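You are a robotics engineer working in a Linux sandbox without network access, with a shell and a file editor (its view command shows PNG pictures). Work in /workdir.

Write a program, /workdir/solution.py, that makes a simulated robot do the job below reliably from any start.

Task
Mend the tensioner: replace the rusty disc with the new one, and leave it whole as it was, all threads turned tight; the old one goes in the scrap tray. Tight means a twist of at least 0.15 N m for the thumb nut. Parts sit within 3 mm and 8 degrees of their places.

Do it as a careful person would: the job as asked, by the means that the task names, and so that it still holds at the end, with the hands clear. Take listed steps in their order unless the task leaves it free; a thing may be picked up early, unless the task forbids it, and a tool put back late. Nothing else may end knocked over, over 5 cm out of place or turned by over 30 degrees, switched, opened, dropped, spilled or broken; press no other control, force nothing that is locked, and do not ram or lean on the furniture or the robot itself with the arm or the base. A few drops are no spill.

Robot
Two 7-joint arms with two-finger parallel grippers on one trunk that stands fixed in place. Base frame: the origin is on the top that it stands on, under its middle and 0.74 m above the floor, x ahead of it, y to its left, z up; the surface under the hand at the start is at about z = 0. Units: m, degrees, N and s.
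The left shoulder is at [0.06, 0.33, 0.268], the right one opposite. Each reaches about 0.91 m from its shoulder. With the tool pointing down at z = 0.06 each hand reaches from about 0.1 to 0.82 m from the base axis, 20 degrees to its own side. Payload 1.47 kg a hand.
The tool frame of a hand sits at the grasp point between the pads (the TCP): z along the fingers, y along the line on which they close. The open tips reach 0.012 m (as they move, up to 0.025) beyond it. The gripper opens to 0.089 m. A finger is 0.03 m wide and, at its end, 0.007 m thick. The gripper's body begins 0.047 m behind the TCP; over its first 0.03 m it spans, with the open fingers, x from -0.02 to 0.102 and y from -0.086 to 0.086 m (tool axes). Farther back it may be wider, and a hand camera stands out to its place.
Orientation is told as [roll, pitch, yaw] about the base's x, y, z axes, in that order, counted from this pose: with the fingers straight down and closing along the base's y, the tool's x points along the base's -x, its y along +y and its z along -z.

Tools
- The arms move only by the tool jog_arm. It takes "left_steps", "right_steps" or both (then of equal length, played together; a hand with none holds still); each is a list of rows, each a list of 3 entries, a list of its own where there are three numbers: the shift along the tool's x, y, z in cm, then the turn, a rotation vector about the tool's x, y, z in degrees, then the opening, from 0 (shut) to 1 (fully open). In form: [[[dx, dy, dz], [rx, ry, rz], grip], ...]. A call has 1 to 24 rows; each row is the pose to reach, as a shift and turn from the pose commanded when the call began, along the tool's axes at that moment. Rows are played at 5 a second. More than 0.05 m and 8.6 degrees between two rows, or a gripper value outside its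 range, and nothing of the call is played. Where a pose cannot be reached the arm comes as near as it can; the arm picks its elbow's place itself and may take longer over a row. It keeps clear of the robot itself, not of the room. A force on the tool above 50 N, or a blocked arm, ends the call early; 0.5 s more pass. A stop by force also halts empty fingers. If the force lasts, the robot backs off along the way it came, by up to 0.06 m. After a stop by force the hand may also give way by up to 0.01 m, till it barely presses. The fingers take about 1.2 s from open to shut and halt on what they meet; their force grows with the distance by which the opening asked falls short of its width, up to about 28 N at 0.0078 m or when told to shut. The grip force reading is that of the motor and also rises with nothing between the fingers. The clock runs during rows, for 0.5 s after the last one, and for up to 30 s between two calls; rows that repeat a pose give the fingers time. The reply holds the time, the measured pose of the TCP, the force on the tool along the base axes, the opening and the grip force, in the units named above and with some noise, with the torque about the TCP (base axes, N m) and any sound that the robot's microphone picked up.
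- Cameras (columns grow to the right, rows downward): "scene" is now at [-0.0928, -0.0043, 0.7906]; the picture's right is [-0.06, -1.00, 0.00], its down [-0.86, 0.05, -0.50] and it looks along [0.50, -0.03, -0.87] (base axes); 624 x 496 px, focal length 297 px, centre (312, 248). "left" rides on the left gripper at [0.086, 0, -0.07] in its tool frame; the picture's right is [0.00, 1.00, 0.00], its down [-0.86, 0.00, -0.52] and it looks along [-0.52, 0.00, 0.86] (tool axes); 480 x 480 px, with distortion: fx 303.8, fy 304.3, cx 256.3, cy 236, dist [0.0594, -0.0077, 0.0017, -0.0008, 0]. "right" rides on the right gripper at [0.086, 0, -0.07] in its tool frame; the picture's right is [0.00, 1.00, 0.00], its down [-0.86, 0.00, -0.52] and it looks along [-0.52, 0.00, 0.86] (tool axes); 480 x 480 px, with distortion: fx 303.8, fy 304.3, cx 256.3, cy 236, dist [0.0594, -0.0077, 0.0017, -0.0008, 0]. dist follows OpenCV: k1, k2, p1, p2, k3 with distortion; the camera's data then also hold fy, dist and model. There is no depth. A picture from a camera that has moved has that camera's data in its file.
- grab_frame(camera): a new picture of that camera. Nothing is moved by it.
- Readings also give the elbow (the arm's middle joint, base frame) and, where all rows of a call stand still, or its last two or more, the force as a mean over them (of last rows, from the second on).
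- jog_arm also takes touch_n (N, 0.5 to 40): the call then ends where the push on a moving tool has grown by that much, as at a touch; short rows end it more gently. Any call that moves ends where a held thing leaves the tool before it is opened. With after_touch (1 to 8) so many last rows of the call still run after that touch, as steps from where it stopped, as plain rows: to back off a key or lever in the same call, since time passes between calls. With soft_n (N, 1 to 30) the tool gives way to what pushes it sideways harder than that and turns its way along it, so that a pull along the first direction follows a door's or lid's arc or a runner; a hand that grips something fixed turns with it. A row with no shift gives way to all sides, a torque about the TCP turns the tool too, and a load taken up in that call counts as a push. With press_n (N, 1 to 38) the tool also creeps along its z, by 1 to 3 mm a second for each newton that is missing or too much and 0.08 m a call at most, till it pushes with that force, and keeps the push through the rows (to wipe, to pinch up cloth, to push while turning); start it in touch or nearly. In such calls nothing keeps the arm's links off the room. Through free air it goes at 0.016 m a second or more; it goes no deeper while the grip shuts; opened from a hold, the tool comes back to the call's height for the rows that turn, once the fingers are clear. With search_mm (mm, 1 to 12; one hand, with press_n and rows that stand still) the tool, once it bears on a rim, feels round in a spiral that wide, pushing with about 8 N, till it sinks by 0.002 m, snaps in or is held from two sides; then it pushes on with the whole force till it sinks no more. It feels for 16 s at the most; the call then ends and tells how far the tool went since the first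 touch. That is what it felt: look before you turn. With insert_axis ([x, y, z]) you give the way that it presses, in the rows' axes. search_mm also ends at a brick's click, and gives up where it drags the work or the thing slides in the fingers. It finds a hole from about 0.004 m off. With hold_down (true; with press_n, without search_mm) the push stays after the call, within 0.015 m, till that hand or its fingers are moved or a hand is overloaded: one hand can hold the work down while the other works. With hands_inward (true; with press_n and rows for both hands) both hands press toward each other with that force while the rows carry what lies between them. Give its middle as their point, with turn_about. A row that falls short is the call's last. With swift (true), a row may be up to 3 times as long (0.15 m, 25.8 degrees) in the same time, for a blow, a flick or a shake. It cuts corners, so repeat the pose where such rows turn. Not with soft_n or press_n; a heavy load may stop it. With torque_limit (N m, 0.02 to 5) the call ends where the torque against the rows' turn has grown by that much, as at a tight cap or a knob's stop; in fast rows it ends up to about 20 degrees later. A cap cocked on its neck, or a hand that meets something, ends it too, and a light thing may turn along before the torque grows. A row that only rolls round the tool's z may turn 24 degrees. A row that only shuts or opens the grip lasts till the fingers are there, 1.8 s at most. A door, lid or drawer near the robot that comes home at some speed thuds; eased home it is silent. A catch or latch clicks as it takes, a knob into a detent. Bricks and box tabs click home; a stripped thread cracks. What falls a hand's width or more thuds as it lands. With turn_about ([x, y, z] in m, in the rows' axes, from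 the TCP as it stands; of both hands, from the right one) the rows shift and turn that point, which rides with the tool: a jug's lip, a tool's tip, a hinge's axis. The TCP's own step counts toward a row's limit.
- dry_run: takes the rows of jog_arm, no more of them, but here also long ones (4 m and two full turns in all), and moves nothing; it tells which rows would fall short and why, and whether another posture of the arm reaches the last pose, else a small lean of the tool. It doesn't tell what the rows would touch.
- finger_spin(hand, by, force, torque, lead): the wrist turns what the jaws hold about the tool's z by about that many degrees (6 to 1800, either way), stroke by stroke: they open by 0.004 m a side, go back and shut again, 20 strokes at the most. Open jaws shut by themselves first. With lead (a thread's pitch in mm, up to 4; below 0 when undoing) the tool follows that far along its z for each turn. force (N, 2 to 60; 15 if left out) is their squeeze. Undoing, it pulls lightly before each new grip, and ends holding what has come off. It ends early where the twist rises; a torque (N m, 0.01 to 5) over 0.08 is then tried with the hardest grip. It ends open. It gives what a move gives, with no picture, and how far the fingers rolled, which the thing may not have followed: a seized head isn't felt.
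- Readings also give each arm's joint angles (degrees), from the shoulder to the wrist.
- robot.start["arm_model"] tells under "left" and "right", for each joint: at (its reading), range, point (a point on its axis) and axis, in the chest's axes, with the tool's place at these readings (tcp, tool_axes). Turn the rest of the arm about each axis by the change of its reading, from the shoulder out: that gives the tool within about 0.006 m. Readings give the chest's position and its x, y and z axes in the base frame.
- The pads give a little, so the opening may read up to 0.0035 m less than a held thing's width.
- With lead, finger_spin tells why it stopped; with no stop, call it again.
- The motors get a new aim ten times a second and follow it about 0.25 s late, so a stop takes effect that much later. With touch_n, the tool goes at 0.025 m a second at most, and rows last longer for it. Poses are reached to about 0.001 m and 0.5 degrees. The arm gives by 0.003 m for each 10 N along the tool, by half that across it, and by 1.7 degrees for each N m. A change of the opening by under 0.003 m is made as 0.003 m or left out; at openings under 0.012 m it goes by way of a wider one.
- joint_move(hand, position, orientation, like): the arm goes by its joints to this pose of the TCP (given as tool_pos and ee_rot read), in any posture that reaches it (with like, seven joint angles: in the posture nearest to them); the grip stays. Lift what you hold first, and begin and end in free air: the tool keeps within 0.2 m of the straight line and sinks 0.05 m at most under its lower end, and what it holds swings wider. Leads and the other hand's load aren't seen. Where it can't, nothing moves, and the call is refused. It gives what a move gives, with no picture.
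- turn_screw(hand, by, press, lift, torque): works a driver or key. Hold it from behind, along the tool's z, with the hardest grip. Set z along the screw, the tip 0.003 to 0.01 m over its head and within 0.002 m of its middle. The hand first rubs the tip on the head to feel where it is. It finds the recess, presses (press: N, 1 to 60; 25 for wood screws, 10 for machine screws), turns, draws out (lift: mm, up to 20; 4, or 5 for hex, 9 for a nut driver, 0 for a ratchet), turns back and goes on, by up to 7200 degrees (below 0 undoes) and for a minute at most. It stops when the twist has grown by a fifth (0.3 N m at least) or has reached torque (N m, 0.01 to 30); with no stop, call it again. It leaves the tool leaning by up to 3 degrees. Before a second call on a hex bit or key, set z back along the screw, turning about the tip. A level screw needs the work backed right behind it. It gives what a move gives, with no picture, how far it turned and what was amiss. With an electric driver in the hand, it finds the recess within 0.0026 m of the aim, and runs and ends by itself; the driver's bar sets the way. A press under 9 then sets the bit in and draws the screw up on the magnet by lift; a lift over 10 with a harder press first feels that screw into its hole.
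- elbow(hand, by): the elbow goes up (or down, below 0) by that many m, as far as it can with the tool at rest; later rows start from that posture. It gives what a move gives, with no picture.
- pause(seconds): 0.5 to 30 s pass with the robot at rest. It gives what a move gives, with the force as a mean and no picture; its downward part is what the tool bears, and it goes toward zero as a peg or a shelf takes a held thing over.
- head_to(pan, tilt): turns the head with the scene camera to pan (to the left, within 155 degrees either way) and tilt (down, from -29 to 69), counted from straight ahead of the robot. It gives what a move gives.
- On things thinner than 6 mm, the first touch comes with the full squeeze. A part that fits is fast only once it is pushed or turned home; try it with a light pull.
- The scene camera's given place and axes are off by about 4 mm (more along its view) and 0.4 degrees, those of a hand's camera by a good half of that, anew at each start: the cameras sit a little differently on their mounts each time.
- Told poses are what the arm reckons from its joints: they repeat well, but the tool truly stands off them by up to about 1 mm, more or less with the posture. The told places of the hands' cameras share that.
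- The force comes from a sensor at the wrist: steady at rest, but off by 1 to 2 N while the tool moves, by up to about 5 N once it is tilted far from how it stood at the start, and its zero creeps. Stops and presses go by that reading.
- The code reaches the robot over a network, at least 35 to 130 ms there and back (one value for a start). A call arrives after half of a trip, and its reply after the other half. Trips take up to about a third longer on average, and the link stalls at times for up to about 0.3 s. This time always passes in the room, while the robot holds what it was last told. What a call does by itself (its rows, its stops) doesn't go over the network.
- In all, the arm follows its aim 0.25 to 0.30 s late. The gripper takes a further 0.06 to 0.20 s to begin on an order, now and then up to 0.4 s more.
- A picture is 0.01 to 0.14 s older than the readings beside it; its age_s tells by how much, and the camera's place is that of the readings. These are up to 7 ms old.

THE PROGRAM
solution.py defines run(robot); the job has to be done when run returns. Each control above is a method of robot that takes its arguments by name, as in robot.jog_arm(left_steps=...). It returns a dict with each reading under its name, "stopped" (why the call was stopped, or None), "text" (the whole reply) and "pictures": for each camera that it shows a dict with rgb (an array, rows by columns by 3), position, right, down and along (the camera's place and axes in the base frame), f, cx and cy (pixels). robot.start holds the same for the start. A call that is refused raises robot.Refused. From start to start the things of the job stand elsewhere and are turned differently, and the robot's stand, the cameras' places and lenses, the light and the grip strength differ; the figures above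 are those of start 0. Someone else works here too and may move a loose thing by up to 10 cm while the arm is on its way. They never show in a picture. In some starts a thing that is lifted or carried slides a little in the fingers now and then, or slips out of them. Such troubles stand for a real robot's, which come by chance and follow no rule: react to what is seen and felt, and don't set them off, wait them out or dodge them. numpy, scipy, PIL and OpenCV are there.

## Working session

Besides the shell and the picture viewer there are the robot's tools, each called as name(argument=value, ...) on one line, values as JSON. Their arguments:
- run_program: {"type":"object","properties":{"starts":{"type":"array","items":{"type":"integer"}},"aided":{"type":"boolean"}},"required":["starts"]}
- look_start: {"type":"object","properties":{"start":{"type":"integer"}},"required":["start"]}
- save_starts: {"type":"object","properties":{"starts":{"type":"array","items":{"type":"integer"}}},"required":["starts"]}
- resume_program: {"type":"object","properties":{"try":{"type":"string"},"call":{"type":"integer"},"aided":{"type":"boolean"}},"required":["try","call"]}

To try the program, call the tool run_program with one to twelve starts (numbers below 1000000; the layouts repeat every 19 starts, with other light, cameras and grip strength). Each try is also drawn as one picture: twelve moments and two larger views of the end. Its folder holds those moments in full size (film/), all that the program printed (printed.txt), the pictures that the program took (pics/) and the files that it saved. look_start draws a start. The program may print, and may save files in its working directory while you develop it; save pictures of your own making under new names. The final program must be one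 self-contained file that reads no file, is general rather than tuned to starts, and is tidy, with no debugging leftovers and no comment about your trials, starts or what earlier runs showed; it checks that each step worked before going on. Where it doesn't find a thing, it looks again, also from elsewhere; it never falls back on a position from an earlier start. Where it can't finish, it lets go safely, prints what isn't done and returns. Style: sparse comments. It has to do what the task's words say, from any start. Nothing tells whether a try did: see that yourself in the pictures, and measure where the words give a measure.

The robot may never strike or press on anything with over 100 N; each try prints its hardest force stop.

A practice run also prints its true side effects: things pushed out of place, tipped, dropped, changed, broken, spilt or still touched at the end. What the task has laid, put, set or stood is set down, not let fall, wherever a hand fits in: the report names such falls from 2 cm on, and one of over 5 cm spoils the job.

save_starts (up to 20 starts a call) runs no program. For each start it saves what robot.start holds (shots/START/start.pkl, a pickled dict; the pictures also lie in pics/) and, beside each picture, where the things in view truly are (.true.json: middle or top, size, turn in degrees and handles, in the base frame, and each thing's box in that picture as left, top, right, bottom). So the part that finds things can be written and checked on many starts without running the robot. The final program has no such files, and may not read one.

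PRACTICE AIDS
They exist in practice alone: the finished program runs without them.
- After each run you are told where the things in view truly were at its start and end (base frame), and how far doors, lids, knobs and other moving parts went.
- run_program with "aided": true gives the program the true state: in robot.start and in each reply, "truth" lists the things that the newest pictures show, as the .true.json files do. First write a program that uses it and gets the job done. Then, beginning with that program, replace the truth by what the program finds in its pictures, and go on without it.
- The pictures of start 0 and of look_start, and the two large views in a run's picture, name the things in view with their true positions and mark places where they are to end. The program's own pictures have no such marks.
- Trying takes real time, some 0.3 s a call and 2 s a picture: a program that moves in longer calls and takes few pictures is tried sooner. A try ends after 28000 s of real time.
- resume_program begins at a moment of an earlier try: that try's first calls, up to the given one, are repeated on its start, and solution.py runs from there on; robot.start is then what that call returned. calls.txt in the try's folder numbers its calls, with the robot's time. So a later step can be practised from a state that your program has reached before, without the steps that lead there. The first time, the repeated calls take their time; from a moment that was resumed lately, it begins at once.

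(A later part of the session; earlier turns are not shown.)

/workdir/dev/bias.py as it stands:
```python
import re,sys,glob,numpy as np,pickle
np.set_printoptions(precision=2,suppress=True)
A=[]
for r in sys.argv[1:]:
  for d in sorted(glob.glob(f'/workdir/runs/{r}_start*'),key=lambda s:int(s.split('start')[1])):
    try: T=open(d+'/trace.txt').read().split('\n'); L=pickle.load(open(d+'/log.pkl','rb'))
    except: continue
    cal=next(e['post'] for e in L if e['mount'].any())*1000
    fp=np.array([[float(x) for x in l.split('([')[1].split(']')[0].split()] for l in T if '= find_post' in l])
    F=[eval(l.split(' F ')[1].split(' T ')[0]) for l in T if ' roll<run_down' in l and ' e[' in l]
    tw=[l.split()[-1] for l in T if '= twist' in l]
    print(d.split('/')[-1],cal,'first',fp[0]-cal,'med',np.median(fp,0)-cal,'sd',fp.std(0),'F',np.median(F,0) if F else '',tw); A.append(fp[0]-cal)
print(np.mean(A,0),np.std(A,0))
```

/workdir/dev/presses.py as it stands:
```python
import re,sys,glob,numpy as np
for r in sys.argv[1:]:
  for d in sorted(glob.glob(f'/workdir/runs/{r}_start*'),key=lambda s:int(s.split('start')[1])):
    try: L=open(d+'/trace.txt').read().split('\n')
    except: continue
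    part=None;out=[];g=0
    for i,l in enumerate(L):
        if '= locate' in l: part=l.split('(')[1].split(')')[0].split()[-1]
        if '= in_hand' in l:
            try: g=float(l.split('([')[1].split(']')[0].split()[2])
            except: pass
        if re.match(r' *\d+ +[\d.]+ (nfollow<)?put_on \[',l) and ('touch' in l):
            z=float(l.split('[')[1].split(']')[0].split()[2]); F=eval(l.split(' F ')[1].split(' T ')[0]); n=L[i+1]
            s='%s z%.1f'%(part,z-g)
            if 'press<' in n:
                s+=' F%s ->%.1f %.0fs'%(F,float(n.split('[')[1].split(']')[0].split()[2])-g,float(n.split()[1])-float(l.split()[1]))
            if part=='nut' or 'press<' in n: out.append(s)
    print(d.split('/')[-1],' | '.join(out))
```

```bash
cd /workdir && cat src/f_job.py
```

```text
WORK_YAW = 20.0
HOVER = 0.135
TIGHT = 0.24
LOOKOUTS = [(0.34, 0.02, 0), (0.23, 0.05, 0), (0.30, -0.14, 0), (0.26, -0.12, 170), (0.26, 0.14, 180), (0.30, 0.20, 0)]


class Job:
    def __init__(self, robot):
        self.robot = robot
        self.arm = Arm(robot, 'left')
        self.table = Table()
        self.mount, self.white = np.zeros(6), None
        self.overview, self.dial = None, None
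        self.held, self.grasp = None, np.zeros(3)  # the held part's foot in the tool frame
        self.last_seen, self.failed, self.lost = {}, [], []
        self.scrapped = self.tight = self.askew = self.upright = False

    @property
    def post(self):
        return self.table.block.xy

    # Looking

    def look(self):
        pic = self.robot.grab_frame(camera='left')['pictures']['left']
        if self.white is None:
            pixels = pic['rgb'][:260].reshape(-1, 3) + 4.0
            self.white = np.median(pixels / pixels.mean(1, keepdims=True), 0)
        return Shot(pic, self.mount, self.white, float(self.arm.read('finger_gap')))

    def stand_high(self, lookout):
        """Go up to a lookout, and set the elbow upright again if it has drifted."""
        arm = self.arm
        self.travel(at(lookout, 0.30), max(lookout[2], arm.bearing(lookout) + 15))
        if abs(arm.read('joint angles')[2]) > 25:
            arm.swing(arm.joints_for(arm.pos, arm.yaw))

    def look_from(self, lookout):
        self.stand_high(lookout)
        return self.look()

    def survey(self):
        """Find the block, the holder and the tray from above, and chart the table."""
        table = self.table
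        shots = [self.look_from(lookout) for lookout in LOOKOUTS]
        top = CUP if table.stack[-1] is SPRING else table.stack[-1]
        for slab in (table.block, table.holder, table.tray):
            found = []
            for shot in shots:
                for score, place, yaw in slab.candidates(shot, table.MIDDLE, 0.28, 3 if slab is table.block else 1):
                    if slab is table.block:
                        place, match = top.locate(shot, at(place, top.seat), 0.012)
                        score = min(score, match + 0.25)
                    found.append((score, place[:2], yaw))
            score, place, yaw = max(found, key=lambda f: f[0])
            if score < 0.55 and slab.xy is None:
                raise Trouble(f'the {slab.name} is not to be seen')
            if score >= 0.55 and (slab.xy is None or np.linalg.norm(place - slab.xy) > 4 * MM):
                slab.place(place, yaw)
        table.chart(shots)
        self.overview = self.overview or shots
        return shots

    def calibrate(self):
        """Measure the camera's mount and the post's place from views of the nut all round."""
        low, shots, marks = self.arm.bearing(self.post), [], []
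        top = NUT.seat + NUT.height
        for z, yaw in ((0.19, WORK_YAW), (0.19, low + 240), (0.125, low + 290), (0.125, low + 180), (0.125, WORK_YAW)):
            if shots:
                self.arm.turn_to(yaw)
            self.travel(at(self.post, z), yaw)
            shot = self.look()
            foot, match = NUT.locate(shot, at(self.post, NUT.seat), 0.014)
            if match < 0.3:
                raise Trouble('the nut is not where it was seen')
            hole = fit(lambda x: [(shot, *arcs([(x[2], 0, 0, 180)], at(x, top), UP, shot.eye))],
                       [*foot[:2], 3.25], [MM, MM, 0.15])
            shots.append(shot)
            marks.append(shot.project(at(hole, top)))

        def misfit(x):
            for shot in shots:
                shot.mount(x[:6])
            off = [(shot.project(at(x[6:], top)) - mark) / 0.3 for shot, mark in zip(shots, marks)]
            return np.concatenate(off + [x[:3] / 0.003, x[3:6] / 0.005])

        result = least_squares(misfit, np.r_[np.zeros(6), self.post], x_scale=MM)
        if np.abs(result.fun[:-6]).max() > 4:
            raise Trouble('the views of the nut disagree')
        self.mount, self.table.block.xy = result.x[:6], result.x[6:]
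        for shot in self.overview:
            shot.mount(self.mount)

    def over_post(self, yaw=WORK_YAW):
        """Bring the hand over the post, wherever the block now stands, and look at it."""
        for _ in range(4):
            self.travel(at(self.post, HOVER), self.arm.within_turn(yaw, self.post))
            shot = self.look()
            xy, match = find_post(shot, self.post, 0.008)
            shift = np.linalg.norm(xy - self.post)
            if match < 0.62:
                self.survey()
            elif shift > 2 * MM:
                self.table.block.xy = xy
            else:
                self.table.block.xy = xy if shift > MM else (self.post + xy) / 2
                return shot
        raise Trouble('the post is not to be seen')

    def on_post(self, part):
        """The height of a part's foot on the post, or None if it is not there, and the picture."""
        for yaw in (WORK_YAW, WORK_YAW + 70):
            shot = self.over_post(yaw)
            feet = np.array([at(self.post + (dx, dy), z) for z in np.arange(part.seat - 2 * MM, POST_TOP + MM, 0.4 * MM)
                             for dx in (-0.4 * MM, 0, 0.4 * MM) for dy in (-0.6 * MM, 0, 0.6 * MM)])
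            if part is SPRING:
                return (part.seat if spring_in_cup(shot, at(self.post, CUP.seat)) else None), shot
            scores = part.score(shot, feet)
            if scores.max() > 0.42:
                return feet[np.argmax(scores), 2], shot
        return None, shot

    def check_post(self, part):
        """Enter a part in the stack if it is seen on the post."""
        z, shot = self.on_post(part)
        if z is not None:
            self.table.stack.append(part)
            self.askew = z > part.seat + 4 * MM
            if part is CUP and spring_in_cup(shot, at(self.post, z)):
                self.table.stack.append(SPRING)
                self.table.loose.pop(SPRING, None)

    def examine(self, part, xy):
        """Look at a place from four sides; returns whether the part lies there."""
        shots, table = [], self.table
        for yaw in self.arm.bearing(xy) + np.array([35, 125, 215, 305]):
            stand = xy[:2] + 0.02 * attitude(yaw)[:2, 0]
            for z in np.maximum((0.06, 0.12, 0.2), self.headroom(stand, yaw)):
                if self.can_stand(at(stand, z), yaw):
                    self.travel(at(stand, z), yaw, floor=0.03)
                    shots.append(self.look())
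                    break
        for other in () if len(shots) < 2 else (part, SPRING) if part is CUP else (part,):
            match, middle, axis = other.pose(shots, xy, table.floor)
            if match < (0.52 if other is SPRING else 0.44) or table.taken(other, middle):
                break
            table.loose[other] = (middle, axis)
        return part in table.loose

    def seek(self, part):
        """Find out where and how a part lies, first near where it was last seen."""
        table = self.table
        near = table.loose.pop(part)[0] if part in table.loose else self.last_seen.get(part, self.post)
        self.arm.fingers(OPEN)
        if not self.examine(part, near):
            places = table.suspects(part, near, list(zip(self.overview, self.survey())))
            places = [table.holder.xy] * (part is NEW) + places
            if not any(self.examine(part, xy) for xy in places):
                self.last_seen[part] = near
                self.lost.append(part)
                raise Trouble(f'the {part.name} is not to be found')
        self.last_seen[part] = table.loose[part][0]

    def refind(self, part, shot, half):
        """Check on a part that stands upright."""
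        middle = self.table.loose.pop(part)[0]
        foot, match = part.locate(shot, middle - UP * part.height / 2, half)
        self.last_seen[part] = middle
        if match > 0.5:
            self.table.loose[part] = (foot + UP * part.height / 2, UP)
        return match > 0.5

    def in_hand(self, shot):
        """Where the held part's foot seems to be in the tool frame, taken at its known depth."""
        pos, rot = self.arm.measured()
        foot, match = self.held.locate(shot, pos + rot @ self.grasp, 6 * MM, -rot[:, 2], self.held.held)
        return rot.T @ (foot - pos), match

    # Moving

    def headroom(self, xy, yaw, lean=0.0):
        """The lowest safe height of the TCP over a place."""
        if self.table.wall is None:
            return 0.25
        points = hand_points(float(self.arm.read('finger_gap')))
        if self.held:
            points = np.vstack([points, self.grasp,
                                arcs([(self.held.radius / MM, 0, 0, 180)], self.grasp, -UP, np.ones(3))[0]])
        return 0.008 - self.table.room(at(xy, 0) + points @ attitude(yaw, lean).T, 0.012, [self.held])

    def travel(self, pos, yaw, lean=0.0, floor=0.11):
        """Go to pos, keeping the fingertips above floor on the way and the hand over what stands there."""
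        arm = self.arm
        start, end = np.r_[arm.pos, arm.yaw, arm.lean], np.r_[pos, yaw, lean]
        if np.linalg.norm(pos[:2] - arm.pos[:2]) < 4 * MM and np.abs(end - start)[3:].max() < 3:
            if np.linalg.norm(pos - arm.pos) > 0.3 * MM:
                arm.move(pos, yaw, lean)
            return
        states = np.linspace(start, end, len(arm.line(pos, yaw, lean, step=0.015 if self.held else 0.03)) + 1)
        # A part is carried no higher than it has to be.
        need = np.maximum(0 * states[:, 2] + states[:, 2].min() if self.held else states[:, 2], floor + 0.025)
        need[[0, -1]] = np.maximum(need[[0, -1]], states[[0, -1], 2])
        need = np.maximum(need, [self.headroom(s[:2], *s[3:]) for s in states])
        need = np.maximum(need, np.maximum(np.r_[need[1:], 0], np.r_[0, need[:-1]]) - 0.006)
        states[:, 2] = np.minimum(np.maximum.accumulate(need), np.maximum.accumulate(need[::-1])[::-1])
        path, last = [], arm.pos
        for state in [*states, end]:
            n = max(int(np.ceil(np.linalg.norm(state[:3] - last) / (0.02 if self.held else 0.04))), 1)
            path += [(last + (state[:3] - last) * (i + 1) / n, attitude(*state[3:])) for i in range(n)]
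            last = state[:3]
        arm.follow(path)

    def lean_over(self, pos, yaw, lean):
        """Stand at a lean just over pos, coming upright from above."""
        self.travel(at(pos, max(self.headroom(pos, yaw), pos[2] + 0.04)), yaw, floor=0.04)
        self.travel(pos + 0.04 * UP, yaw, lean, floor=0.04)

    def straighten(self):
        arm = self.arm
        self.travel(at(arm.pos, max(self.headroom(arm.pos, arm.yaw), arm.pos[2], 0.07)), arm.yaw, floor=0.04)

    def best_yaw(self, part, pos, gap):
        """The hand's turn, nearest the usual one, that leaves it room at pos, and by what margin."""
        low = self.arm.bearing(pos)
        yaws = sorted((y for y in WORK_YAW + np.arange(-90, 340, 10) if low + 20 < y < low + 335),
                      key=lambda y: abs(y - WORK_YAW) + 1000 * self.tried(part, y, 0))
        for margin in (0.012, 0.007, 0.003):
            rooms = self.table.room(np.array([pos + hand_points(gap) @ attitude(y).T for y in yaws]), margin, [part])
            if rooms.max() > -MM:
                return yaws[np.argmax(rooms > -MM)], margin
        return yaws[np.argmax(rooms)], 0.0

    def tried(self, part, yaw, lean):
        return sum(p is part and abs(y - yaw) < 35 and abs(a - lean) < 15 for p, y, a in self.failed)

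    def can_stand(self, pos, yaw, lean=0.0):
        """Whether the arm takes this pose with the elbow up and the wrist clear of the leaflet."""
        wrist = pos - 0.25 * attitude(yaw, lean)[:, 2]
        return (wrist[2] - self.table.leaflet(wrist, 0.1) > 0.03 and self.arm.joints_for(pos, yaw, lean) is not None
                and self.arm.reaches(pos, yaw, lean))

    # Taking and leaving parts

    def close_on(self, part, target, width):
        """Lower the open fingers round a part till the TCP is at target, and grip."""
        arm = self.arm
        self.failed.append((part, arm.yaw, arm.lean))
        if arm.feel(target, step=4 * MM):
            if arm.pos[2] > target[2] + 2 * MM:
                raise Trouble(f'the fingers met something beside the {part.name}')
            arm.move(at(target, arm.pos[2] + 0.7 * MM))
        arm.grip(width)
        self.failed.pop()

    def take(self, part, foot, tips):
        """Grip an upright part from above, with the fingertips at a height."""
        self.close_on(part, at(foot, tips + reach(2 * part.radius)), 2 * part.radius)
        pos, rot = self.arm.measured()
        self.held, self.grasp, self.upright = part, rot.T @ (foot - pos) * (1, 0, 1), True

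    def lift(self, middle):
        """Raise the part just taken at middle, first out from under the discs on the post."""
        arm, away = self.arm, at(middle[:2] - self.post, 0)
        overlap = LOWER.radius + self.held.radius + 3 * MM - np.linalg.norm(away)
        if overlap > 0:
            arm.move(arm.pos + 2 * MM * UP)
            arm.move(arm.pos + overlap * unit(away), step=4 * MM)
        arm.move(arm.pos + 0.02 * UP, step=0.008)

    def release(self):
        arm = self.arm
        arm.fingers(float(arm.read('finger_gap')) + 0.012)
        self.held = None

    def unscrew(self, foot):
        arm = self.arm
        start = arm.bearing(self.post) + 40
        arm.turn_to(start)
        self.take(NUT, foot, foot[2] + NUT.tips)
        risen = foot[2] - NUT.seat
        for _ in range(18):
            if arm.roll(-270, -0.75 * PITCH):
                raise Trouble('the nut would not turn')
            risen += 0.75 * PITCH
            here = at(self.post, arm.pos[2])
            if risen > 4.5 * MM:
                if not arm.feel(here + 4 * MM * UP, force=4, step=2 * MM):
                    arm.move(at(self.post, HOVER))
                    arm.turn_to(WORK_YAW)
                    return
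                arm.move(here)
            arm.fingers(2 * NUT.radius + 0.008)
            arm.turn_to(start)
            arm.grip(2 * NUT.radius)
        raise Trouble('the nut does not come off')

    def take_off(self, part):
        arm, stack = self.arm, self.table.stack
        arm.fingers(2 * part.radius + 0.014)
        z, shot = self.on_post(part)
        self.last_seen[part] = self.post
        if z is not None:
            foot = at(self.post, z if z > part.seat + 2.5 * MM else part.seat)
            if part is RING and self.dial is None:
                self.dial = dial(shot, part.locate(shot, foot, 1.5 * MM)[0])
            if part is NUT:
                self.tight = False
                self.unscrew(foot)
            else:
                self.take(part, foot, max(foot[2] + part.tips, OLD.seat))
                if arm.feel(at(self.post, max(POST_TOP, z) + 0.008), force=6, step=5 * MM, point=self.grasp):
                    raise Trouble(f'the {part.name} does not lift')
        del stack[stack.index(part):]
        self.askew = False
        if z is None:
            raise Trouble(f'the {part.name} is not on the post')

    def lower(self, end):
        """Lower the TCP towards end till what it holds meets the table."""
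        arm = self.arm
        touched = arm.feel(end + 7 * MM * UP, step=5 * MM) or arm.feel(end - 5 * MM * UP, step=1.2 * MM)
        if not touched and not arm.feel(end - 0.02 * UP, step=1.2 * MM):
            raise Trouble('the table is not where it should be')

    def set_down(self, spot):
        arm, part = self.arm, self.held
        self.lower(spot - arm.rot @ self.grasp)
        self.release()
        self.last_seen[part] = spot
        arm.move(at(arm.pos, spot[2] + 0.06))
        if self.upright:
            self.table.loose[part] = (spot + UP * part.height / 2, UP)
        return self.upright and self.refind(part, self.look(), 0.012)

    def park(self):
        part, table, taken = self.held, self.table, []
        hand = hand_points(2 * part.radius + 0.014) @ attitude(WORK_YAW).T + UP * (part.tips + reach(2 * part.radius))
        for spot in table.spots(0.046, self.arm.shoulder):
            if table.room(spot + hand, 0.012) > -MM and all(np.linalg.norm(spot - other) > 0.04 for other in taken):
                self.travel(at(spot, 0.05) - attitude(WORK_YAW) @ self.grasp, WORK_YAW, floor=0.035)
                if bare_table(self.look(), grid(spot, 0.016, 0.004, 0)).mean() > 0.6:
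                    return self.set_down(spot)
                taken.append(spot)
        raise Trouble('there is no bare place on the table')

    def find_tray(self):
        tray = self.table.tray
        for _ in range(4):
            self.travel(at(tray.xy, HOVER), WORK_YAW, floor=0.035)
            shot = self.look()
            match, xy, yaw = tray.candidates(shot, tray.xy, 0.02)[0]
            if match > 0.6 and np.linalg.norm(xy - tray.xy) < 0.01:
                tray.place(xy, yaw)
                return shot
            self.survey()
        raise Trouble('the tray is not to be seen')

    def scrap(self):
        self.find_tray()
        spot = at(self.table.tray.xy, 4 * MM)
        pos = spot + UP * self.grasp[2]
        self.travel(pos + 0.025 * UP, self.best_yaw(OLD, pos, 0.044)[0], floor=0.035)
        self.scrapped = self.set_down(spot)

    def turning_place(self, part, hold):
        """A bare place and a turn of the hand at which it can set a part down leaning."""
        points = hand_points(hold.width + 0.012)
        for margin in (0.025, 0.01):
            for spot in self.table.spots(0.07, self.arm.shoulder)[::2]:
                for turn in (90, 270, 60, 120, 240, 300, 30, 330, 150, 210):
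                    yaw = self.arm.bearing(spot) + turn
                    rot = attitude(yaw, hold.end_lean)
                    pos = at(spot - rot @ hold.local, hold.low)
                    if (self.table.room(pos + points @ rot.T, margin) > -MM and not self.tried(part, yaw, hold.end_lean)
                            and spot[0] > 0.2 and self.can_stand(pos, yaw, hold.end_lean)):
                        return spot, pos, yaw
        raise Trouble(f'there is no room to turn the {part.name}')

    def rehandle(self, part):
        """Take a part as it lies and set it down in a free place, upright or nearer so."""
        arm, table = self.arm, self.table
        options = sorted(holds(table, part, arm), key=lambda h: h.cost + 0.8 * self.tried(part, h.yaw, h.lean))
        hold = next((h for h in options[:150] if self.can_stand(h.pos, h.yaw, h.lean)), None)
        if hold is None:
            self.lost.append(part)
            raise Trouble(f'the {part.name} lies where the hand cannot take it')
        arm.fingers(hold.width + 0.012)
        self.lean_over(hold.pos, hold.yaw, hold.lean)
        self.close_on(part, hold.pos, hold.width)
        self.held, self.grasp, self.upright = part, hold.local + UP * part.radius, False
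        self.lift(table.loose.pop(part)[0])
        self.straighten()
        spot, pos, yaw = self.turning_place(part, hold)
        self.failed.append((part, yaw, hold.end_lean))
        self.lean_over(pos, yaw, hold.end_lean)
        self.lower(pos)
        self.failed.pop()
        self.release()
        self.last_seen[part] = spot
        arm.move(arm.pos + 0.04 * UP)
        self.straighten()

    def approach(self, part):
        """Stand over a part if it is upright with room round it; returns its foot, the tips' height and a picture."""
        table, gap = self.table, 2 * part.radius + 0.014
        while part in table.loose and table.loose[part][1][2] > 0.995:
            foot = table.loose[part][0] - UP * part.height / 2
            tips = max(foot[2] + part.tips, table.floor(foot) + 0.6 * MM)
            yaw, margin = self.best_yaw(part, at(foot, tips + reach(gap)), gap)
            if not margin:
                break
            self.arm.fingers(gap)
            self.travel(at(foot, max(foot[2] + part.height, 0.026) + 0.032), yaw)
            shot = self.look()
            if self.refind(part, shot, 0.015) and np.linalg.norm((table.loose[part][0] - foot)[:2]) < 3 * MM:
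                return at(table.loose[part][0], foot[2]), tips, shot
        return None

    def pick_up(self, part):
        """Returns the hand's turn at which to fit the part, or None if it had to be stood up first."""
        arm, table = self.arm, self.table
        ready = self.approach(part)
        if not ready:
            self.seek(part)
            ready = self.approach(part)
        if not ready:
            if part not in table.loose:
                self.seek(part)
            self.rehandle(part)
            return None
        foot, tips, shot = ready
        yaw = arm.yaw + dial_turn(shot, foot, self.dial) if part is RING and self.dial is not None else WORK_YAW
        arm.move(at(foot, arm.pos[2]))
        self.take(part, foot, tips)
        del table.loose[part]
        seen, match = self.in_hand(self.look())
        if match < 0.35:
            raise Trouble(f'the {part.name} sits badly in the fingers')
        self.grasp = seen
        self.lift(foot)
        return yaw

    def foot(self):
        pos, rot = self.arm.measured()
        return pos + rot @ self.grasp

    def put_on(self, part, yaw):
        arm = self.arm
        self.travel(at(self.post, HOVER), WORK_YAW, floor=0.035)
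        seen, _ = self.in_hand(self.over_post())
        # A part that has slid down the fingers seems shifted along the tool's x.
        slide = seen[0] - self.grasp[0]
        self.grasp = seen if slide < 0.8 * MM else self.grasp + slide * UP
        arm.turn_to(arm.bearing(self.post) + 310 if part is NUT else arm.within_turn(yaw, self.post))
        arm.move(at(self.post, POST_TOP + 3 * MM), point=self.grasp, step=0.01)
        if not self.slide_on(part) or part is NUT and not self.start_thread():
            arm.move(at(arm.pos, HOVER), step=0.01)
            raise Trouble(f'the {part.name} does not go on the post')
        self.release()
        if part is NUT:
            self.table.stack.append(NUT)
            return self.run_down()
        arm.move(at(arm.pos, HOVER))
        self.last_seen[part] = self.post
        self.check_post(part)

    def slide_on(self, part):
        """Lower the held part over the post's tip and on till it bears; returns whether the post is in it."""
        arm, entered = self.arm, POST_TOP - 4 * MM
        end, enough = (entered - 4 * MM, entered + 2 * MM) if part is NUT else (part.seat - 2 * MM, part.seat + 6 * MM)
        for force in (2.0, 3.0):
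            way = arm.line(at(self.post, min(entered, self.foot()[2])), step=1.6 * MM, point=self.grasp)
            way += [(way[-1][0] - UP * d, arm.rot) for d in np.linspace(0, min(entered, self.foot()[2]) - end, 13)[1:]]
            arm.play(way, touch_n=force)
            if self.foot()[2] < enough:
                return True
        arm.press(6, search_mm=3)
        return self.foot()[2] < POST_TOP - 1.5 * MM

    def start_thread(self):
        """Turn the nut on the post till a light pull no longer lifts it."""
        arm = self.arm
        start = arm.yaw
        for attempt in range(3):
            if attempt:
                arm.feel(arm.pos - 6 * MM * UP, step=1.5 * MM)
                arm.fingers(2 * NUT.radius + 0.008)
                arm.turn_to(start)
                arm.grip(2 * NUT.radius)
            arm.follow(arm.line(at(self.post, self.foot()[2] - 1.2 * PITCH), start - 270, point=self.grasp))
            here = arm.pos
            if arm.feel(here + 3 * MM * UP, force=3, step=1.5 * MM):
                arm.move(here)
                return True
        return False

    def run_down(self):
        """Screw the nut home, stroke by stroke; the open fingers are round it."""
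        arm = self.arm
        start, z, wanted = arm.bearing(self.post) + 310, arm.pos[2] + 1.5 * MM, TIGHT
        for _ in range(14):
            arm.turn_to(start)
            arm.move(at(self.post, z), start, 0)
            idle = arm.read('torque')[2]
            arm.grip(2 * NUT.radius)
            if arm.roll(270, 0.75 * PITCH, rate=12, torque_limit=0.09) or arm.read('torque')[2] - idle > 0.07:
                self.tight = self.twist(idle) > wanted
                wanted = max(wanted - 0.025, TIGHT - 0.05)
            z = max(z - (start - arm.yaw) / 360 * PITCH, NUT.seat + NUT.tips + reach(2 * NUT.radius) + 2.5 * MM)
            arm.fingers(2 * NUT.radius + 0.008)
            if self.tight:
                break
        arm.fingers(0.04)
        arm.move(at(arm.pos, HOVER))
        arm.turn_to(WORK_YAW)

    def twist(self, idle):
        """Turn the nut on by small steps till it is tight; returns the greatest twist felt."""
        arm, peak = self.arm, 0.0
        for i in range(12):
            if arm.yaw < arm.bearing(arm.pos) + 16:
                break
            arm.roll(4)
            torque = arm.read('torque')[2] - idle
            peak = max(peak, torque)
            if peak > TIGHT or torque < peak - 0.06 or (i > 2 and peak < 0.06):
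                break
        return peak

    def check_nut(self):
        """Returns whether the nut is home and tight; if not, sees to it that it will be."""
        z, _ = self.on_post(NUT)
        if z is None:
            self.table.stack.pop()
            self.last_seen[NUT] = self.post
        elif z > NUT.seat + 3 * MM:
            self.askew = True
        elif not self.tight:
            self.arm.fingers(2 * NUT.radius + 0.012)
            self.arm.feel(at(self.post, z + NUT.tips + reach(2 * NUT.radius) + MM))
            self.run_down()
        else:
            return True
        return False

    def check_scrap(self):
        """Returns whether the rusty disc lies in the tray."""
        shot = self.find_tray()
        self.table.loose[OLD] = (at(self.table.tray.xy, 4 * MM + OLD.height / 2), UP)
        self.scrapped = self.refind(OLD, shot, 0.025)
        return self.scrapped

    # The job

    def prepare(self):
        Arm(self.robot, 'right').swing([0, -30, 0, 112, 0, 98, -140])
        self.arm.swing(self.arm.joints_for(at(LOOKOUTS[0], 0.30), 0))
        self.survey()
        self.calibrate()
        self.table.loose[NEW] = (at(self.table.holder.xy, 0.016 + NEW.height / 2), UP)

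    def step(self):
        """Do the next thing that is due; returns True when all is done."""
        fitted = self.table.stack[1:]
        if not self.mount.any():
            self.prepare()
        elif abs(self.arm.read('joint angles')[2]) > 40:
            self.stand_high(LOOKOUTS[0])
        elif self.askew or fitted != MENDED[:len(fitted)]:
            part = CUP if fitted[-1] is SPRING else fitted[-1]
            self.take_off(part)
            self.scrap() if part is OLD else self.park()
        elif not self.scrapped and self.lost.count(OLD) < 2:
            if self.pick_up(OLD) is not None:
                self.scrap()
        elif len(fitted) < len(MENDED):
            yaw = self.pick_up(MENDED[len(fitted)])
            if yaw is not None:
                self.put_on(MENDED[len(fitted)], yaw)
        else:
            return self.check_nut() and (not self.scrapped or self.check_scrap())
        return False

    def regroup(self):
        """Leave what is held where it is safe, and bring the empty hand up."""
        arm, part, table = self.arm, self.held, self.table
        foot = self.foot()
        by_post = part is not None and np.linalg.norm(foot[:2] - self.post) < 0.02
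        if part:
            self.last_seen[part] = foot
        if part is CUP:
            self.last_seen[SPRING] = foot
        if part and arm.width and not (by_post and foot[2] < POST_TOP - MM):
            if foot[2] > table.floor(foot) + 0.02:
                self.straighten()
                return self.park()
            arm.feel(arm.pos - 0.03 * UP, step=2 * MM)
        arm.fingers(max(float(arm.read('finger_gap')), 2 * part.radius if part else 0) + 0.012)
        self.held = None
        arm.move(at(arm.pos, max(arm.pos[2] + 0.02, HOVER)))
        self.straighten()
        if by_post and part not in table.stack:
            self.check_post(part)
        if part and part not in table.stack and part not in table.loose:
            self.seek(part)

    def work(self):
        troubles, muddled = [], False
        for _ in range(40):
            try:
                if muddled:
                    self.regroup()
                muddled = False
                if self.step():
                    break
            except (Trouble, self.robot.Refused) as trouble:
                troubles, muddled = troubles + [str(trouble)], True
                if len(troubles) > 12 or any(self.lost.count(part) > 2 for part in MENDED):
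                    break
        return troubles

    def withdraw(self):
        try:
            if self.held or self.arm.width:
                self.regroup()
            if self.overview:
                self.stand_high(LOOKOUTS[0])
        except (Trouble, self.robot.Refused):
            if self.held:
                self.arm.feel(self.arm.pos - 0.3 * UP, step=4 * MM)
            self.release()
            self.arm.play(self.arm.line(self.arm.pos + 0.1 * UP))

    def undone(self):
        fitted = self.table.stack[1:]
        wrong = [] if self.scrapped else ['the rusty disc is not in the scrap tray']
        wrong += [f'the {part.name} is not fitted' for part in MENDED if part not in fitted]
        wrong += ['the rusty disc is still on the post'] * (OLD in fitted)
        wrong += [f'the {part.name} is not down in its place' for part in fitted[-1:] if self.askew]
        return wrong + ([] if self.tight else ['the thumb nut has not been tightened'])


def run(robot):
    job = Job(robot)
    troubles = job.work()
    job.withdraw()
    if job.undone():
        print('Not done:', '; '.join(job.undone()) + '.', *[f'Last trouble: {why}.' for why in troubles[-1:]])
```

```bash
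cd /workdir && cat src/a_vision.py; ls; ls dev; cat dev/tr.sh dev/wrap.py dev/x_slip.py
```

```text
from collections import namedtuple

import numpy as np
import cv2
from scipy.ndimage import gaussian_filter
from scipy.optimize import least_squares
from scipy.spatial.transform import Rotation as Rot

MM = 0.001
UP = np.array([0.0, 0.0, 1.0])


def unit(v):
    return v / np.maximum(np.linalg.norm(v, axis=-1, keepdims=True), 1e-12)


def at(xy, z):
    return np.array([xy[0], xy[1], z], float)


def turned(yaw):
    return Rot.from_euler('z', yaw, degrees=True).as_matrix()


def sample(image, uv):
    """Bilinear samples at pixel places of any leading shape; zero outside."""
    flat = uv.reshape(-1, 2).astype(np.float32)
    n = len(flat)
    flat = np.concatenate([flat, np.zeros((-n % 256, 2), np.float32)]).reshape(-1, 256, 2)
    out = cv2.remap(image, flat, None, cv2.INTER_LINEAR)
    return out.reshape((-1,) + image.shape[2:])[:n].reshape(uv.shape[:-1] + image.shape[2:])


class Shot:
    """A picture with its camera, corrected by the measured error of the mount."""

    def __init__(self, pic, mount, white=1.0, gap=0.0888):
        self.pic, self.gap = pic, gap
        self.rgb = (pic['rgb'] / white).astype(np.float32)
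        self.level = np.median(self.rgb[:270]) + 4
        self.tone = np.sqrt(self.rgb + 4) * 16
        self.tensors = {}
        self.mount(mount)

    def mount(self, error):
        axes = np.array([self.pic['right'], self.pic['down'], self.pic['along']], float)
        self.eye = np.array(self.pic['position'], float) + error[:3] @ axes
        self.axes = Rot.from_rotvec(error[3:]).as_matrix() @ axes

    def project(self, points):
        p = self.pic
        c = (points - self.eye) @ self.axes.T
        depth = np.maximum(c[..., 2], 1e-3)
        x, y = np.clip(c[..., 0] / depth, -1.5, 1.5), np.clip(c[..., 1] / depth, -1.5, 1.5)
        k1, k2, p1, p2, k3 = p.get('dist', np.zeros(5))
        r = x * x + y * y
        g = 1 + r * (k1 + r * (k2 + r * k3))
        u = x * g + 2 * p1 * x * y + p2 * (r + 2 * x * x)
        v = y * g + 2 * p2 * x * y + p1 * (r + 2 * y * y)
        return np.stack([p['f'] * u + p['cx'], p.get('fy', p['f']) * v + p['cy']], -1)

    def sees(self, points):
        """Whether points lie in the picture and clear of the fingers."""
        u, v = np.moveaxis(self.project(points), -1, 0)
        rows, cols = self.rgb.shape[:2]
        clear = (v < self.pic['cy'] + 40) | (np.abs(u - self.pic['cx']) < 1200 * self.gap - 10)
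        return (u > 3) & (u < cols - 4) & (v > 3) & (v < rows - 4) & clear

    def colour(self, points):
        """Log of red over green, log of blue over green, and brightness against the table."""
        r, g, b = np.moveaxis(sample(self.rgb, self.project(points)) + 4, -1, 0)
        return np.log(r / g), np.log(b / g), (r + g + b) / 3 / self.level

    def trace(self, points, tangents):
        uv = self.project(points)
        t = unit(self.project(points + 1e-4 * tangents) - uv)
        return uv, np.stack([t[..., 1], -t[..., 0]], -1)

    def tensor(self, blur, stripes):
        """Edge direction as a doubled angle, near unit length wherever an edge is clear."""
        if (blur, stripes) not in self.tensors:
            image = cv2.GaussianBlur(self.tone, (0, 0), 0.8)
            if stripes:
                image = 2 * (image - cv2.GaussianBlur(image, (0, 0), 2.0))
            gx, gy = (cv2.Sobel(image, cv2.CV_32F, *d, scale=1 / 8) for d in ((1, 0), (0, 1)))
            t = np.dstack([(gx * gx - gy * gy).sum(2), (2 * gx * gy).sum(2), (gx * gx + gy * gy).sum(2)])
            t = cv2.GaussianBlur(t, (0, 0), blur)
            self.tensors[blur, stripes] = t[..., :2] / (t[..., 2:] + 4 * np.median(t[..., 2]) + 12)
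        return self.tensors[blur, stripes]

    def support(self, points, tangents, blur=0.6, stripes=False):
        """How well each outline point lies on an edge that runs its way: -1 to 1."""
        uv, n = self.trace(points, tangents)
        t = sample(self.tensor(blur, stripes), uv)
        return t[..., 0] * (n[..., 0] ** 2 - n[..., 1] ** 2) + t[..., 1] * 2 * n[..., 0] * n[..., 1]

    def snap(self, points, tangents, span):
        """The edge next to each outline point: place, normal and weight."""
        uv, n = self.trace(points, tangents)
        s = np.arange(-span - 1, span + 1.01, 0.25)
        side = np.stack([-n[:, 1], n[:, 0]], -1)
        line = uv[:, None] + s[None, :, None] * n[:, None]
        profile = sum(sample(self.rgb, line + k * side[:, None]) for k in (-1, 0, 1)) / 3
        profile = cv2.GaussianBlur(profile, (0, 0), sigmaX=2, sigmaY=0.01)
        slope = np.linalg.norm(profile[:, 2:] - profile[:, :-2], axis=2) * 2
        s = s[1:-1]
        peak = np.zeros_like(slope)
        peak[:, 1:-1] = slope[:, 1:-1] * (slope[:, 1:-1] >= np.maximum(slope[:, :-2], slope[:, 2:]))
        peak *= np.abs(s) <= span
        k = np.clip(np.argmax(np.sqrt(peak) * np.exp(-0.5 * (s / span) ** 2), 1), 1, len(s) - 2)
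        i = np.arange(len(k))
        a, b, c = slope[i, k - 1], slope[i, k], slope[i, k + 1]
        shift = s[k] + 0.125 * np.clip((a - c) / np.minimum(a - 2 * b + c, -1e-6), -1, 1)
        inside = (uv > 6).all(1) & (uv < np.array(self.rgb.shape[1::-1]) - 6).all(1)
        return uv + shift[:, None] * n, n, inside * peak[i, k] ** 2 / (peak[i, k] ** 2 + 80)


def arcs(spec, foot, axis, eye):
    """Points and tangents on circles round an axis.

    Each row of spec is radius and height in mm, and the range of angles on both sides of the
    direction towards the eye.
    """
    r, h, phi = [], [], []
    for radius, height, start, end in spec:
        n = (end - start) // (8 if radius > 6 else 15)
        a = np.radians(start + (np.arange(n) + 0.5) * (end - start) / n)
        phi += [a, -a]
        r += [np.full(2 * n, radius * MM)]
        h += [np.full(2 * n, height * MM)]
    r, h, phi = (np.concatenate(v)[:, None] for v in (r, h, phi))
    foot, axis = np.asarray(foot, float)[..., None, :], np.asarray(axis, float)[..., None, :]
    side = unit(np.cross(axis, eye - foot))
    near = np.cross(side, axis)
    points = foot + h * axis + r * (np.cos(phi) * near + np.sin(phi) * side)
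    return points, np.cos(phi) * side - np.sin(phi) * near


def fit(outlines, guess, spread, spans=(2.5, 1.5, 1.2)):
    """Fit parameters so that outlines(parameters), a list of (shot, points, tangents), lie on edges."""
    guess, spread = np.array(guess, float), np.array(spread, float)
    x, eye = np.zeros(len(guess)), np.eye(len(guess))

    def pixels(x):
        return np.concatenate([shot.project(p) for shot, p, _ in outlines(guess + x * spread)])

    for span in spans:
        edges = [shot.snap(p, t, span) for shot, p, t in outlines(guess + x * spread)]
        uv, n, weight = (np.concatenate(v) for v in zip(*edges))
        now = pixels(x)
        off = ((now - uv) * n).sum(1)
        slopes = np.stack([((pixels(x + 0.01 * e) - now) * n).sum(1) * 100 for e in eye], 1)
        step = np.zeros(len(x))
        for scale in (span, span / 2, 0.5, 0.4, 0.4, 0.4):
            w = weight / (0.16 + (0.4 * (off + slopes @ step) / scale) ** 2)
            step = -np.linalg.solve(slopes.T @ (slopes * w[:, None]) + eye, slopes.T @ (w * off) + x)
        x += step
    return guess + x * spread


def grid(centre, half, step, z):
    d = np.arange(-half, half + step / 2, step)
    x, y = np.meshgrid(centre[0] + d, centre[1] + d)
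    return np.stack([x.ravel(), y.ravel(), np.full(x.size, z)], -1)
__pycache__
dev
pics
runs
shots
solution.py
src
start0
v
base0.py
bias.py
build.sh
cal.py
e1.py
e2.py
e3.py
e4.py
e5.py
ends.py
errs.py
fallback_solution.py
fk.py
geo.py
h.py
ik.py
last.sh
mont.py
moved.py
ov.py
pic.py
presses.py
sub.py
tr.sh
v1.py
v2.py
v3.py
v4.py
v5.py
v6.py
v7.py
v8.py
wrap.py
x_dial.py
x_drop.py
x_lean.py
x_slip.py
x_spike.py
#!/bin/bash
f=/workdir/runs/$1_start$2/trace.txt
if [ -n "$3" ]; then awk -v a=$3 -v b=$4 '$1+0>0{n=$1+0} n>=a&&n<=b' $f | cut -c1-200; else awk '$1+0>0{n=$1+0} /DROP|!!! T/&&!/slipped/||/= pose|= turning|= dial/||(/= close_on/&&!/lean -?0 /){print n, $0} /PIC/&&/ t([1-9][0-9])/{sub(/PIC [a-z_<]* /,""); print}' $f | sed 's/  */ /g; s/!!! //; s/ = / /' | cut -c1-130; fi


import inspect as _inspect, pickle as _pickle, traceback as _tb, os as _os
_run = run
_LOG, _OUT = [], []
def _f(v):
    if isinstance(v, (tuple, list)): return '(' + ', '.join(_f(a) for a in v) + ')'
    if isinstance(v, np.ndarray): return str(np.round(v * (1000 if np.abs(v).max() < 0.9 else 1), 1))
    if isinstance(v, (float, np.floating)): return '%.4g' % v
    if isinstance(v, (Part, Slab)): return v.name
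    if isinstance(v, (Shot, dict)): return '.'
    return str(v)
def _say(*a): _OUT.append(' '.join(str(x) for x in a))
def _spy(owner, name, args=True):
    f = getattr(owner, name, None) if not isinstance(owner, dict) else owner.get(name)
    if f is None: return
    def g(*a, **k):
        r = f(*a, **k)
        _say('      =', name, _f([x for x in a if isinstance(x, (Part, Slab))]), _f(r))
        return r
    if isinstance(owner, dict): owner[name] = g
    else: setattr(owner, name, g)
class _Robot:
    def __init__(s, r): s._r, s.start, s.Refused, s.n, s.last, s.T = r, r.start, r.Refused, 0, r.start, {}
    def __getattr__(s, name):
        def call(**k):
            where = [f.function for f in _inspect.stack(0)[1:] if f.function not in ('g', '_nsend', '_nclose', '_run_code', '_run_module_as_main', 'move', 'send', 'play', 'follow', 'run', 'work', 'step', '<module>')][:3]
            arm = _JOB[0].arm if _JOB else None
            r = getattr(s._r, name)(**k); s.n += 1
            if s.n > 750: raise SystemExit('too long')
            if name == 'dry_run':
                _say('%3d dry' % s.n, 'SHORT' if 'would fall short' in r['text'] else 'ok', r['text'][:150].replace('\n', ' '))
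            elif name == 'grab_frame':
                t = r.get('truth'); t = t.get('things') if isinstance(t, dict) else t
                j = _JOB[0]; ch = []
                for x in t or []:
                    if 'centre' not in x: continue
                    o = s.T.get(x['name']); s.T[x['name']] = x
                    if o and (np.abs(np.subtract(o['centre'], x['centre'])).max() > 0.0011 or abs(o['tilt'] - x['tilt']) > 1):
                        ch.append('%s %s y%d t%d' % (x['name'], np.round(np.array(x['centre']) * 1000).astype(int), x['yaw'], x['tilt']))
                _LOG.append(dict(n=s.n, where=where, cam=k['camera'], truth=t, read={a: b for a, b in s.last.items() if a not in ('pictures', 'truth', 'arm_model')},
                                 mount=j.mount.copy(), white=j.white, post=None if j.post is None else j.post.copy(), held=j.held and j.held.name, grasp=j.grasp.copy(),
                                 stack=[p.name for p in j.table.stack]))
                _say('%3d PIC' % s.n, '<'.join(where[1:]), '; '.join(ch))
            else:
                s.last = r; h = 'right' if 'right_steps' in k or k.get('hand') == 'right' else 'left'
                extra = [l for l in r['text'].split('\n') if not l.startswith(('stops so far', 'left_', 'right_', 'clock', 'chest', 'head pan', 'left joints', 'right joints'))]
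                _say('%3d %5.1f' % (s.n, r['clock']), '<'.join(where), _f(np.array(r[h + '_tool_pos'])), r[h + '_ee_rot'], 'F', r[h + '_force'], 'T', r[h + '_torque'][2], 'g', r[h + '_finger_gap'],
                     'q3 %d q7 %d' % (r[h + '_joint angles'][2], r[h + '_joint angles'][6]), ' | '.join(e.replace('the force on the tool changed by as much as was asked', 'touch').replace('the commanded pose is now the measured one','=meas').replace("the commanded pose now lies on the row's line, as far along as the tool got",'=line').replace(' (left hand)','').replace('it sank and bears again, or is held from two sides','sank').replace('the left tool went since the first touch','went') for e in extra))
            return r
        return call
_JOB = []
_init = Job.__init__
def _newinit(self, robot):
    _init(self, robot); _JOB.append(self)
Job.__init__ = _newinit
_print = print
def print(*a):
    _say('!!!', *a); _print('[%d]' % _ROB[0].n, *a)
_tinit = Trouble.__init__
def _newt(self, *a):
    _tinit(self, *a); print('T:', type(self).__name__, *a)
Trouble.__init__ = _newt
_ROB = []
_send = Arm.send
def _nsend(self, rows, pos, rot, **o):
    r = _send(self, rows, pos, rot, **o)
    if not r and not o.get('press_n'): _OUT[-1] += ' e' + _f(self.measured()[0] - self.pos)
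    return r
Arm.send = _nsend
for _n in ('on_post', 'in_hand', 'turning_place', 'twist'): _spy(Job, _n)
_spy(Part, 'pose'); _spy(Table, 'suspects'); _spy(globals(), 'dial_turn'); _spy(globals(), 'spring_in_cup')
_close = Job.close_on
def _nclose(s, p, t, w):
    _say('      = close_on', p.name, _f(t), 'yaw %d lean %d w %d' % (s.arm.yaw, s.arm.lean, w * 1000)); return _close(s, p, t, w)
Job.close_on = _nclose
_spy(Part, 'locate'); _spy(globals(), 'find_post')
def run(robot):
    _ROB.append(_Robot(robot))
    try:
        (globals().get('experiment') or _run)(_ROB[0])
    except BaseException:
        _print(_tb.format_exc()[-900:])
    j = _JOB[0]
    _say('mount', j.mount * 1000, 'wall', j.table.wall)
    _print('END', _ROB[0].last['clock'], [p.name for p in j.table.stack[1:]] == [p.name for p in MENDED], 'tight', j.tight, 'scrapped', j.scrapped)
    open('trace.txt', 'w').write('\n'.join(_OUT) + '\n'); _pickle.dump(_LOG, open('log.pkl', 'wb'))
_P_DROP, _P_TILT, _ONLY, _MAX = 0.45, 0.6, None, 2
def experiment(robot):
    rng = np.random.default_rng(int(abs(robot.start['left_tool_pos'][0]) * 1e4) + int(robot.start['pictures']['left']['rgb'].sum()) % 9973)
    follow, decided, count = Arm.follow, {}, [0]
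    def nfollow(arm, way):
        job = _JOB[0]; names = [f.function for f in _inspect.stack(0)]
        if job.held and names[1] == 'travel' and 'rehandle' not in names and 'regroup' not in names and np.linalg.norm(way[-1][0][:2] - arm.pos[:2]) > 0.04:
            key = (job.held, 'put_on' in names)
            if key not in decided and count[0] < _MAX and (_ONLY is None or job.held.name in _ONLY):
                decided[key] = True
                if rng.random() < _P_DROP:
                    count[0] += 1
                    arm.play(way[:rng.integers(1, len(way))])
                    tilt = rng.random() < _P_TILT
                    if tilt:
                        yaw = arm.bearing(arm.pos) + rng.uniform(70, 110)
                        arm.move(at(arm.pos, max(arm.pos[2], 0.145 if np.linalg.norm(arm.pos[:2] - job.post) < 0.12 else 0.1)))
                        arm.move(arm.pos, yaw); arm.move(arm.pos, yaw, rng.uniform(25, 60))
                    print('DROP', job.held.name, 'tilted' * tilt, _f(arm.pos - at(job.post, 0)))
                    w, g = arm.width, arm.gap
                    arm.fingers(w + 0.006); arm.fingers(g); arm.width = w
                    arm.play([(arm.pos, arm.rot)])
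        return follow(arm, way)
    Arm.follow = nfollow
    _run(robot)
```

```bash
cd /workdir && python3 dev/bias.py 021; python3 dev/presses.py 021
```

```text
021_start62 [313.7  57. ] first [0.  0.5] med [0.1 0.2] sd [0.12 0.14] F [ 0.   -0.15  0.1 ] ['0.25']
021_start63 [303.23  64.71] first [0.17 0.19] med [ 0.47 -0.01] sd [0.17 0.22] F [-2.45  0.3   0.8 ] ['0.24']
021_start64 [312.42 127.19] first [-0.32  0.41] med [-0.32  0.11] sd [0.14 0.3 ] F [2.8 1.2 0.2] ['0.24']
021_start65 [315.21  76.44] first [-0.01 -0.04] med [-0.01  0.16] sd [0.2  0.37] F [0.   0.4  0.45] ['0.26']
021_start66 [335.84  33.2 ] first [0.16 0.6 ] med [0.06 0.4 ] sd [0.16 0.2 ] F [-2.2  -0.05  0.8 ] ['0.37']
021_start67 [298.64  53.02] first [0.06 0.18] med [0.16 0.13] sd [0.17 0.15] F [-2.65 -2.7   0.7 ] ['0.21', '0.29']
021_start68 [264.27  70.09] first [-0.17  0.31] med [-0.17  0.11] sd [0.08 0.21] F [ 0.35 -0.45  0.35] ['0.29']
021_start69 [301.2  101.38] first [0.1  0.32] med [-0.1   0.42] sd [0.13 0.19] F [-0.4  -0.15  0.2 ] ['0.26']
021_start70 [221.6  124.79] first [0.1  0.41] med [-0.    0.31] sd [0.13 0.21] F [ 0.35  0.1  -0.35] ['0.27']
021_start71 [372.51  84.44] first [0.09 0.26] med [-0.01  0.26] sd [0.1  0.23] F [ 0.15 -0.2   0.45] ['0.26']
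021_start72 [313.03 126.18] first [ 0.27 -0.18] med [0.17 0.02] sd [0.3  0.35] F [-0.2   0.05  0.3 ] ['0.24']
021_start73 [351.66  50.69] first [-0.26  0.31] med [-0.36  0.11] sd [0.13 0.1 ] F [1.05 0.2  0.3 ] ['0.26']
[0.02 0.27] [0.17 0.21]
021_start62 
021_start63 
021_start64 
021_start65 
021_start66 
021_start67 
021_start68 
021_start69 
021_start70 
021_start71 
021_start72 
021_start73 
```

```bash
cd /workdir && bash dev/tr.sh 021 69 | head -50; echo; bash dev/tr.sh 021 62 | head -50; cat runs/021_start69/printed.txt | tail -20
```

```text
156 dial_turn () 0
186 pose (thumb nut) (0.1035, [225.6 122.3 17.4], [-0.1 1. 0. ])
215 pose (thumb nut) (0.7962, [219.3 195.1 6.2], [0. 0. 1.])
278 dial_turn () -26
288 dial_turn () -27
298 dial_turn () -28

91 pose (thumb nut) (0.7705, [228.6 64. 6. ], [0. 0. 1.])
181 pose (number ring) (-0.4302, [376.2 -24.5 29.4], [ 0.9 -0.4 -0. ])
210 pose (number ring) (0.73, [335.9 -63.5 4.6], [0. 0. 1.])
214 dial_turn () 0
289 dial_turn () 0
END 555.4 True tight True scrapped True
```

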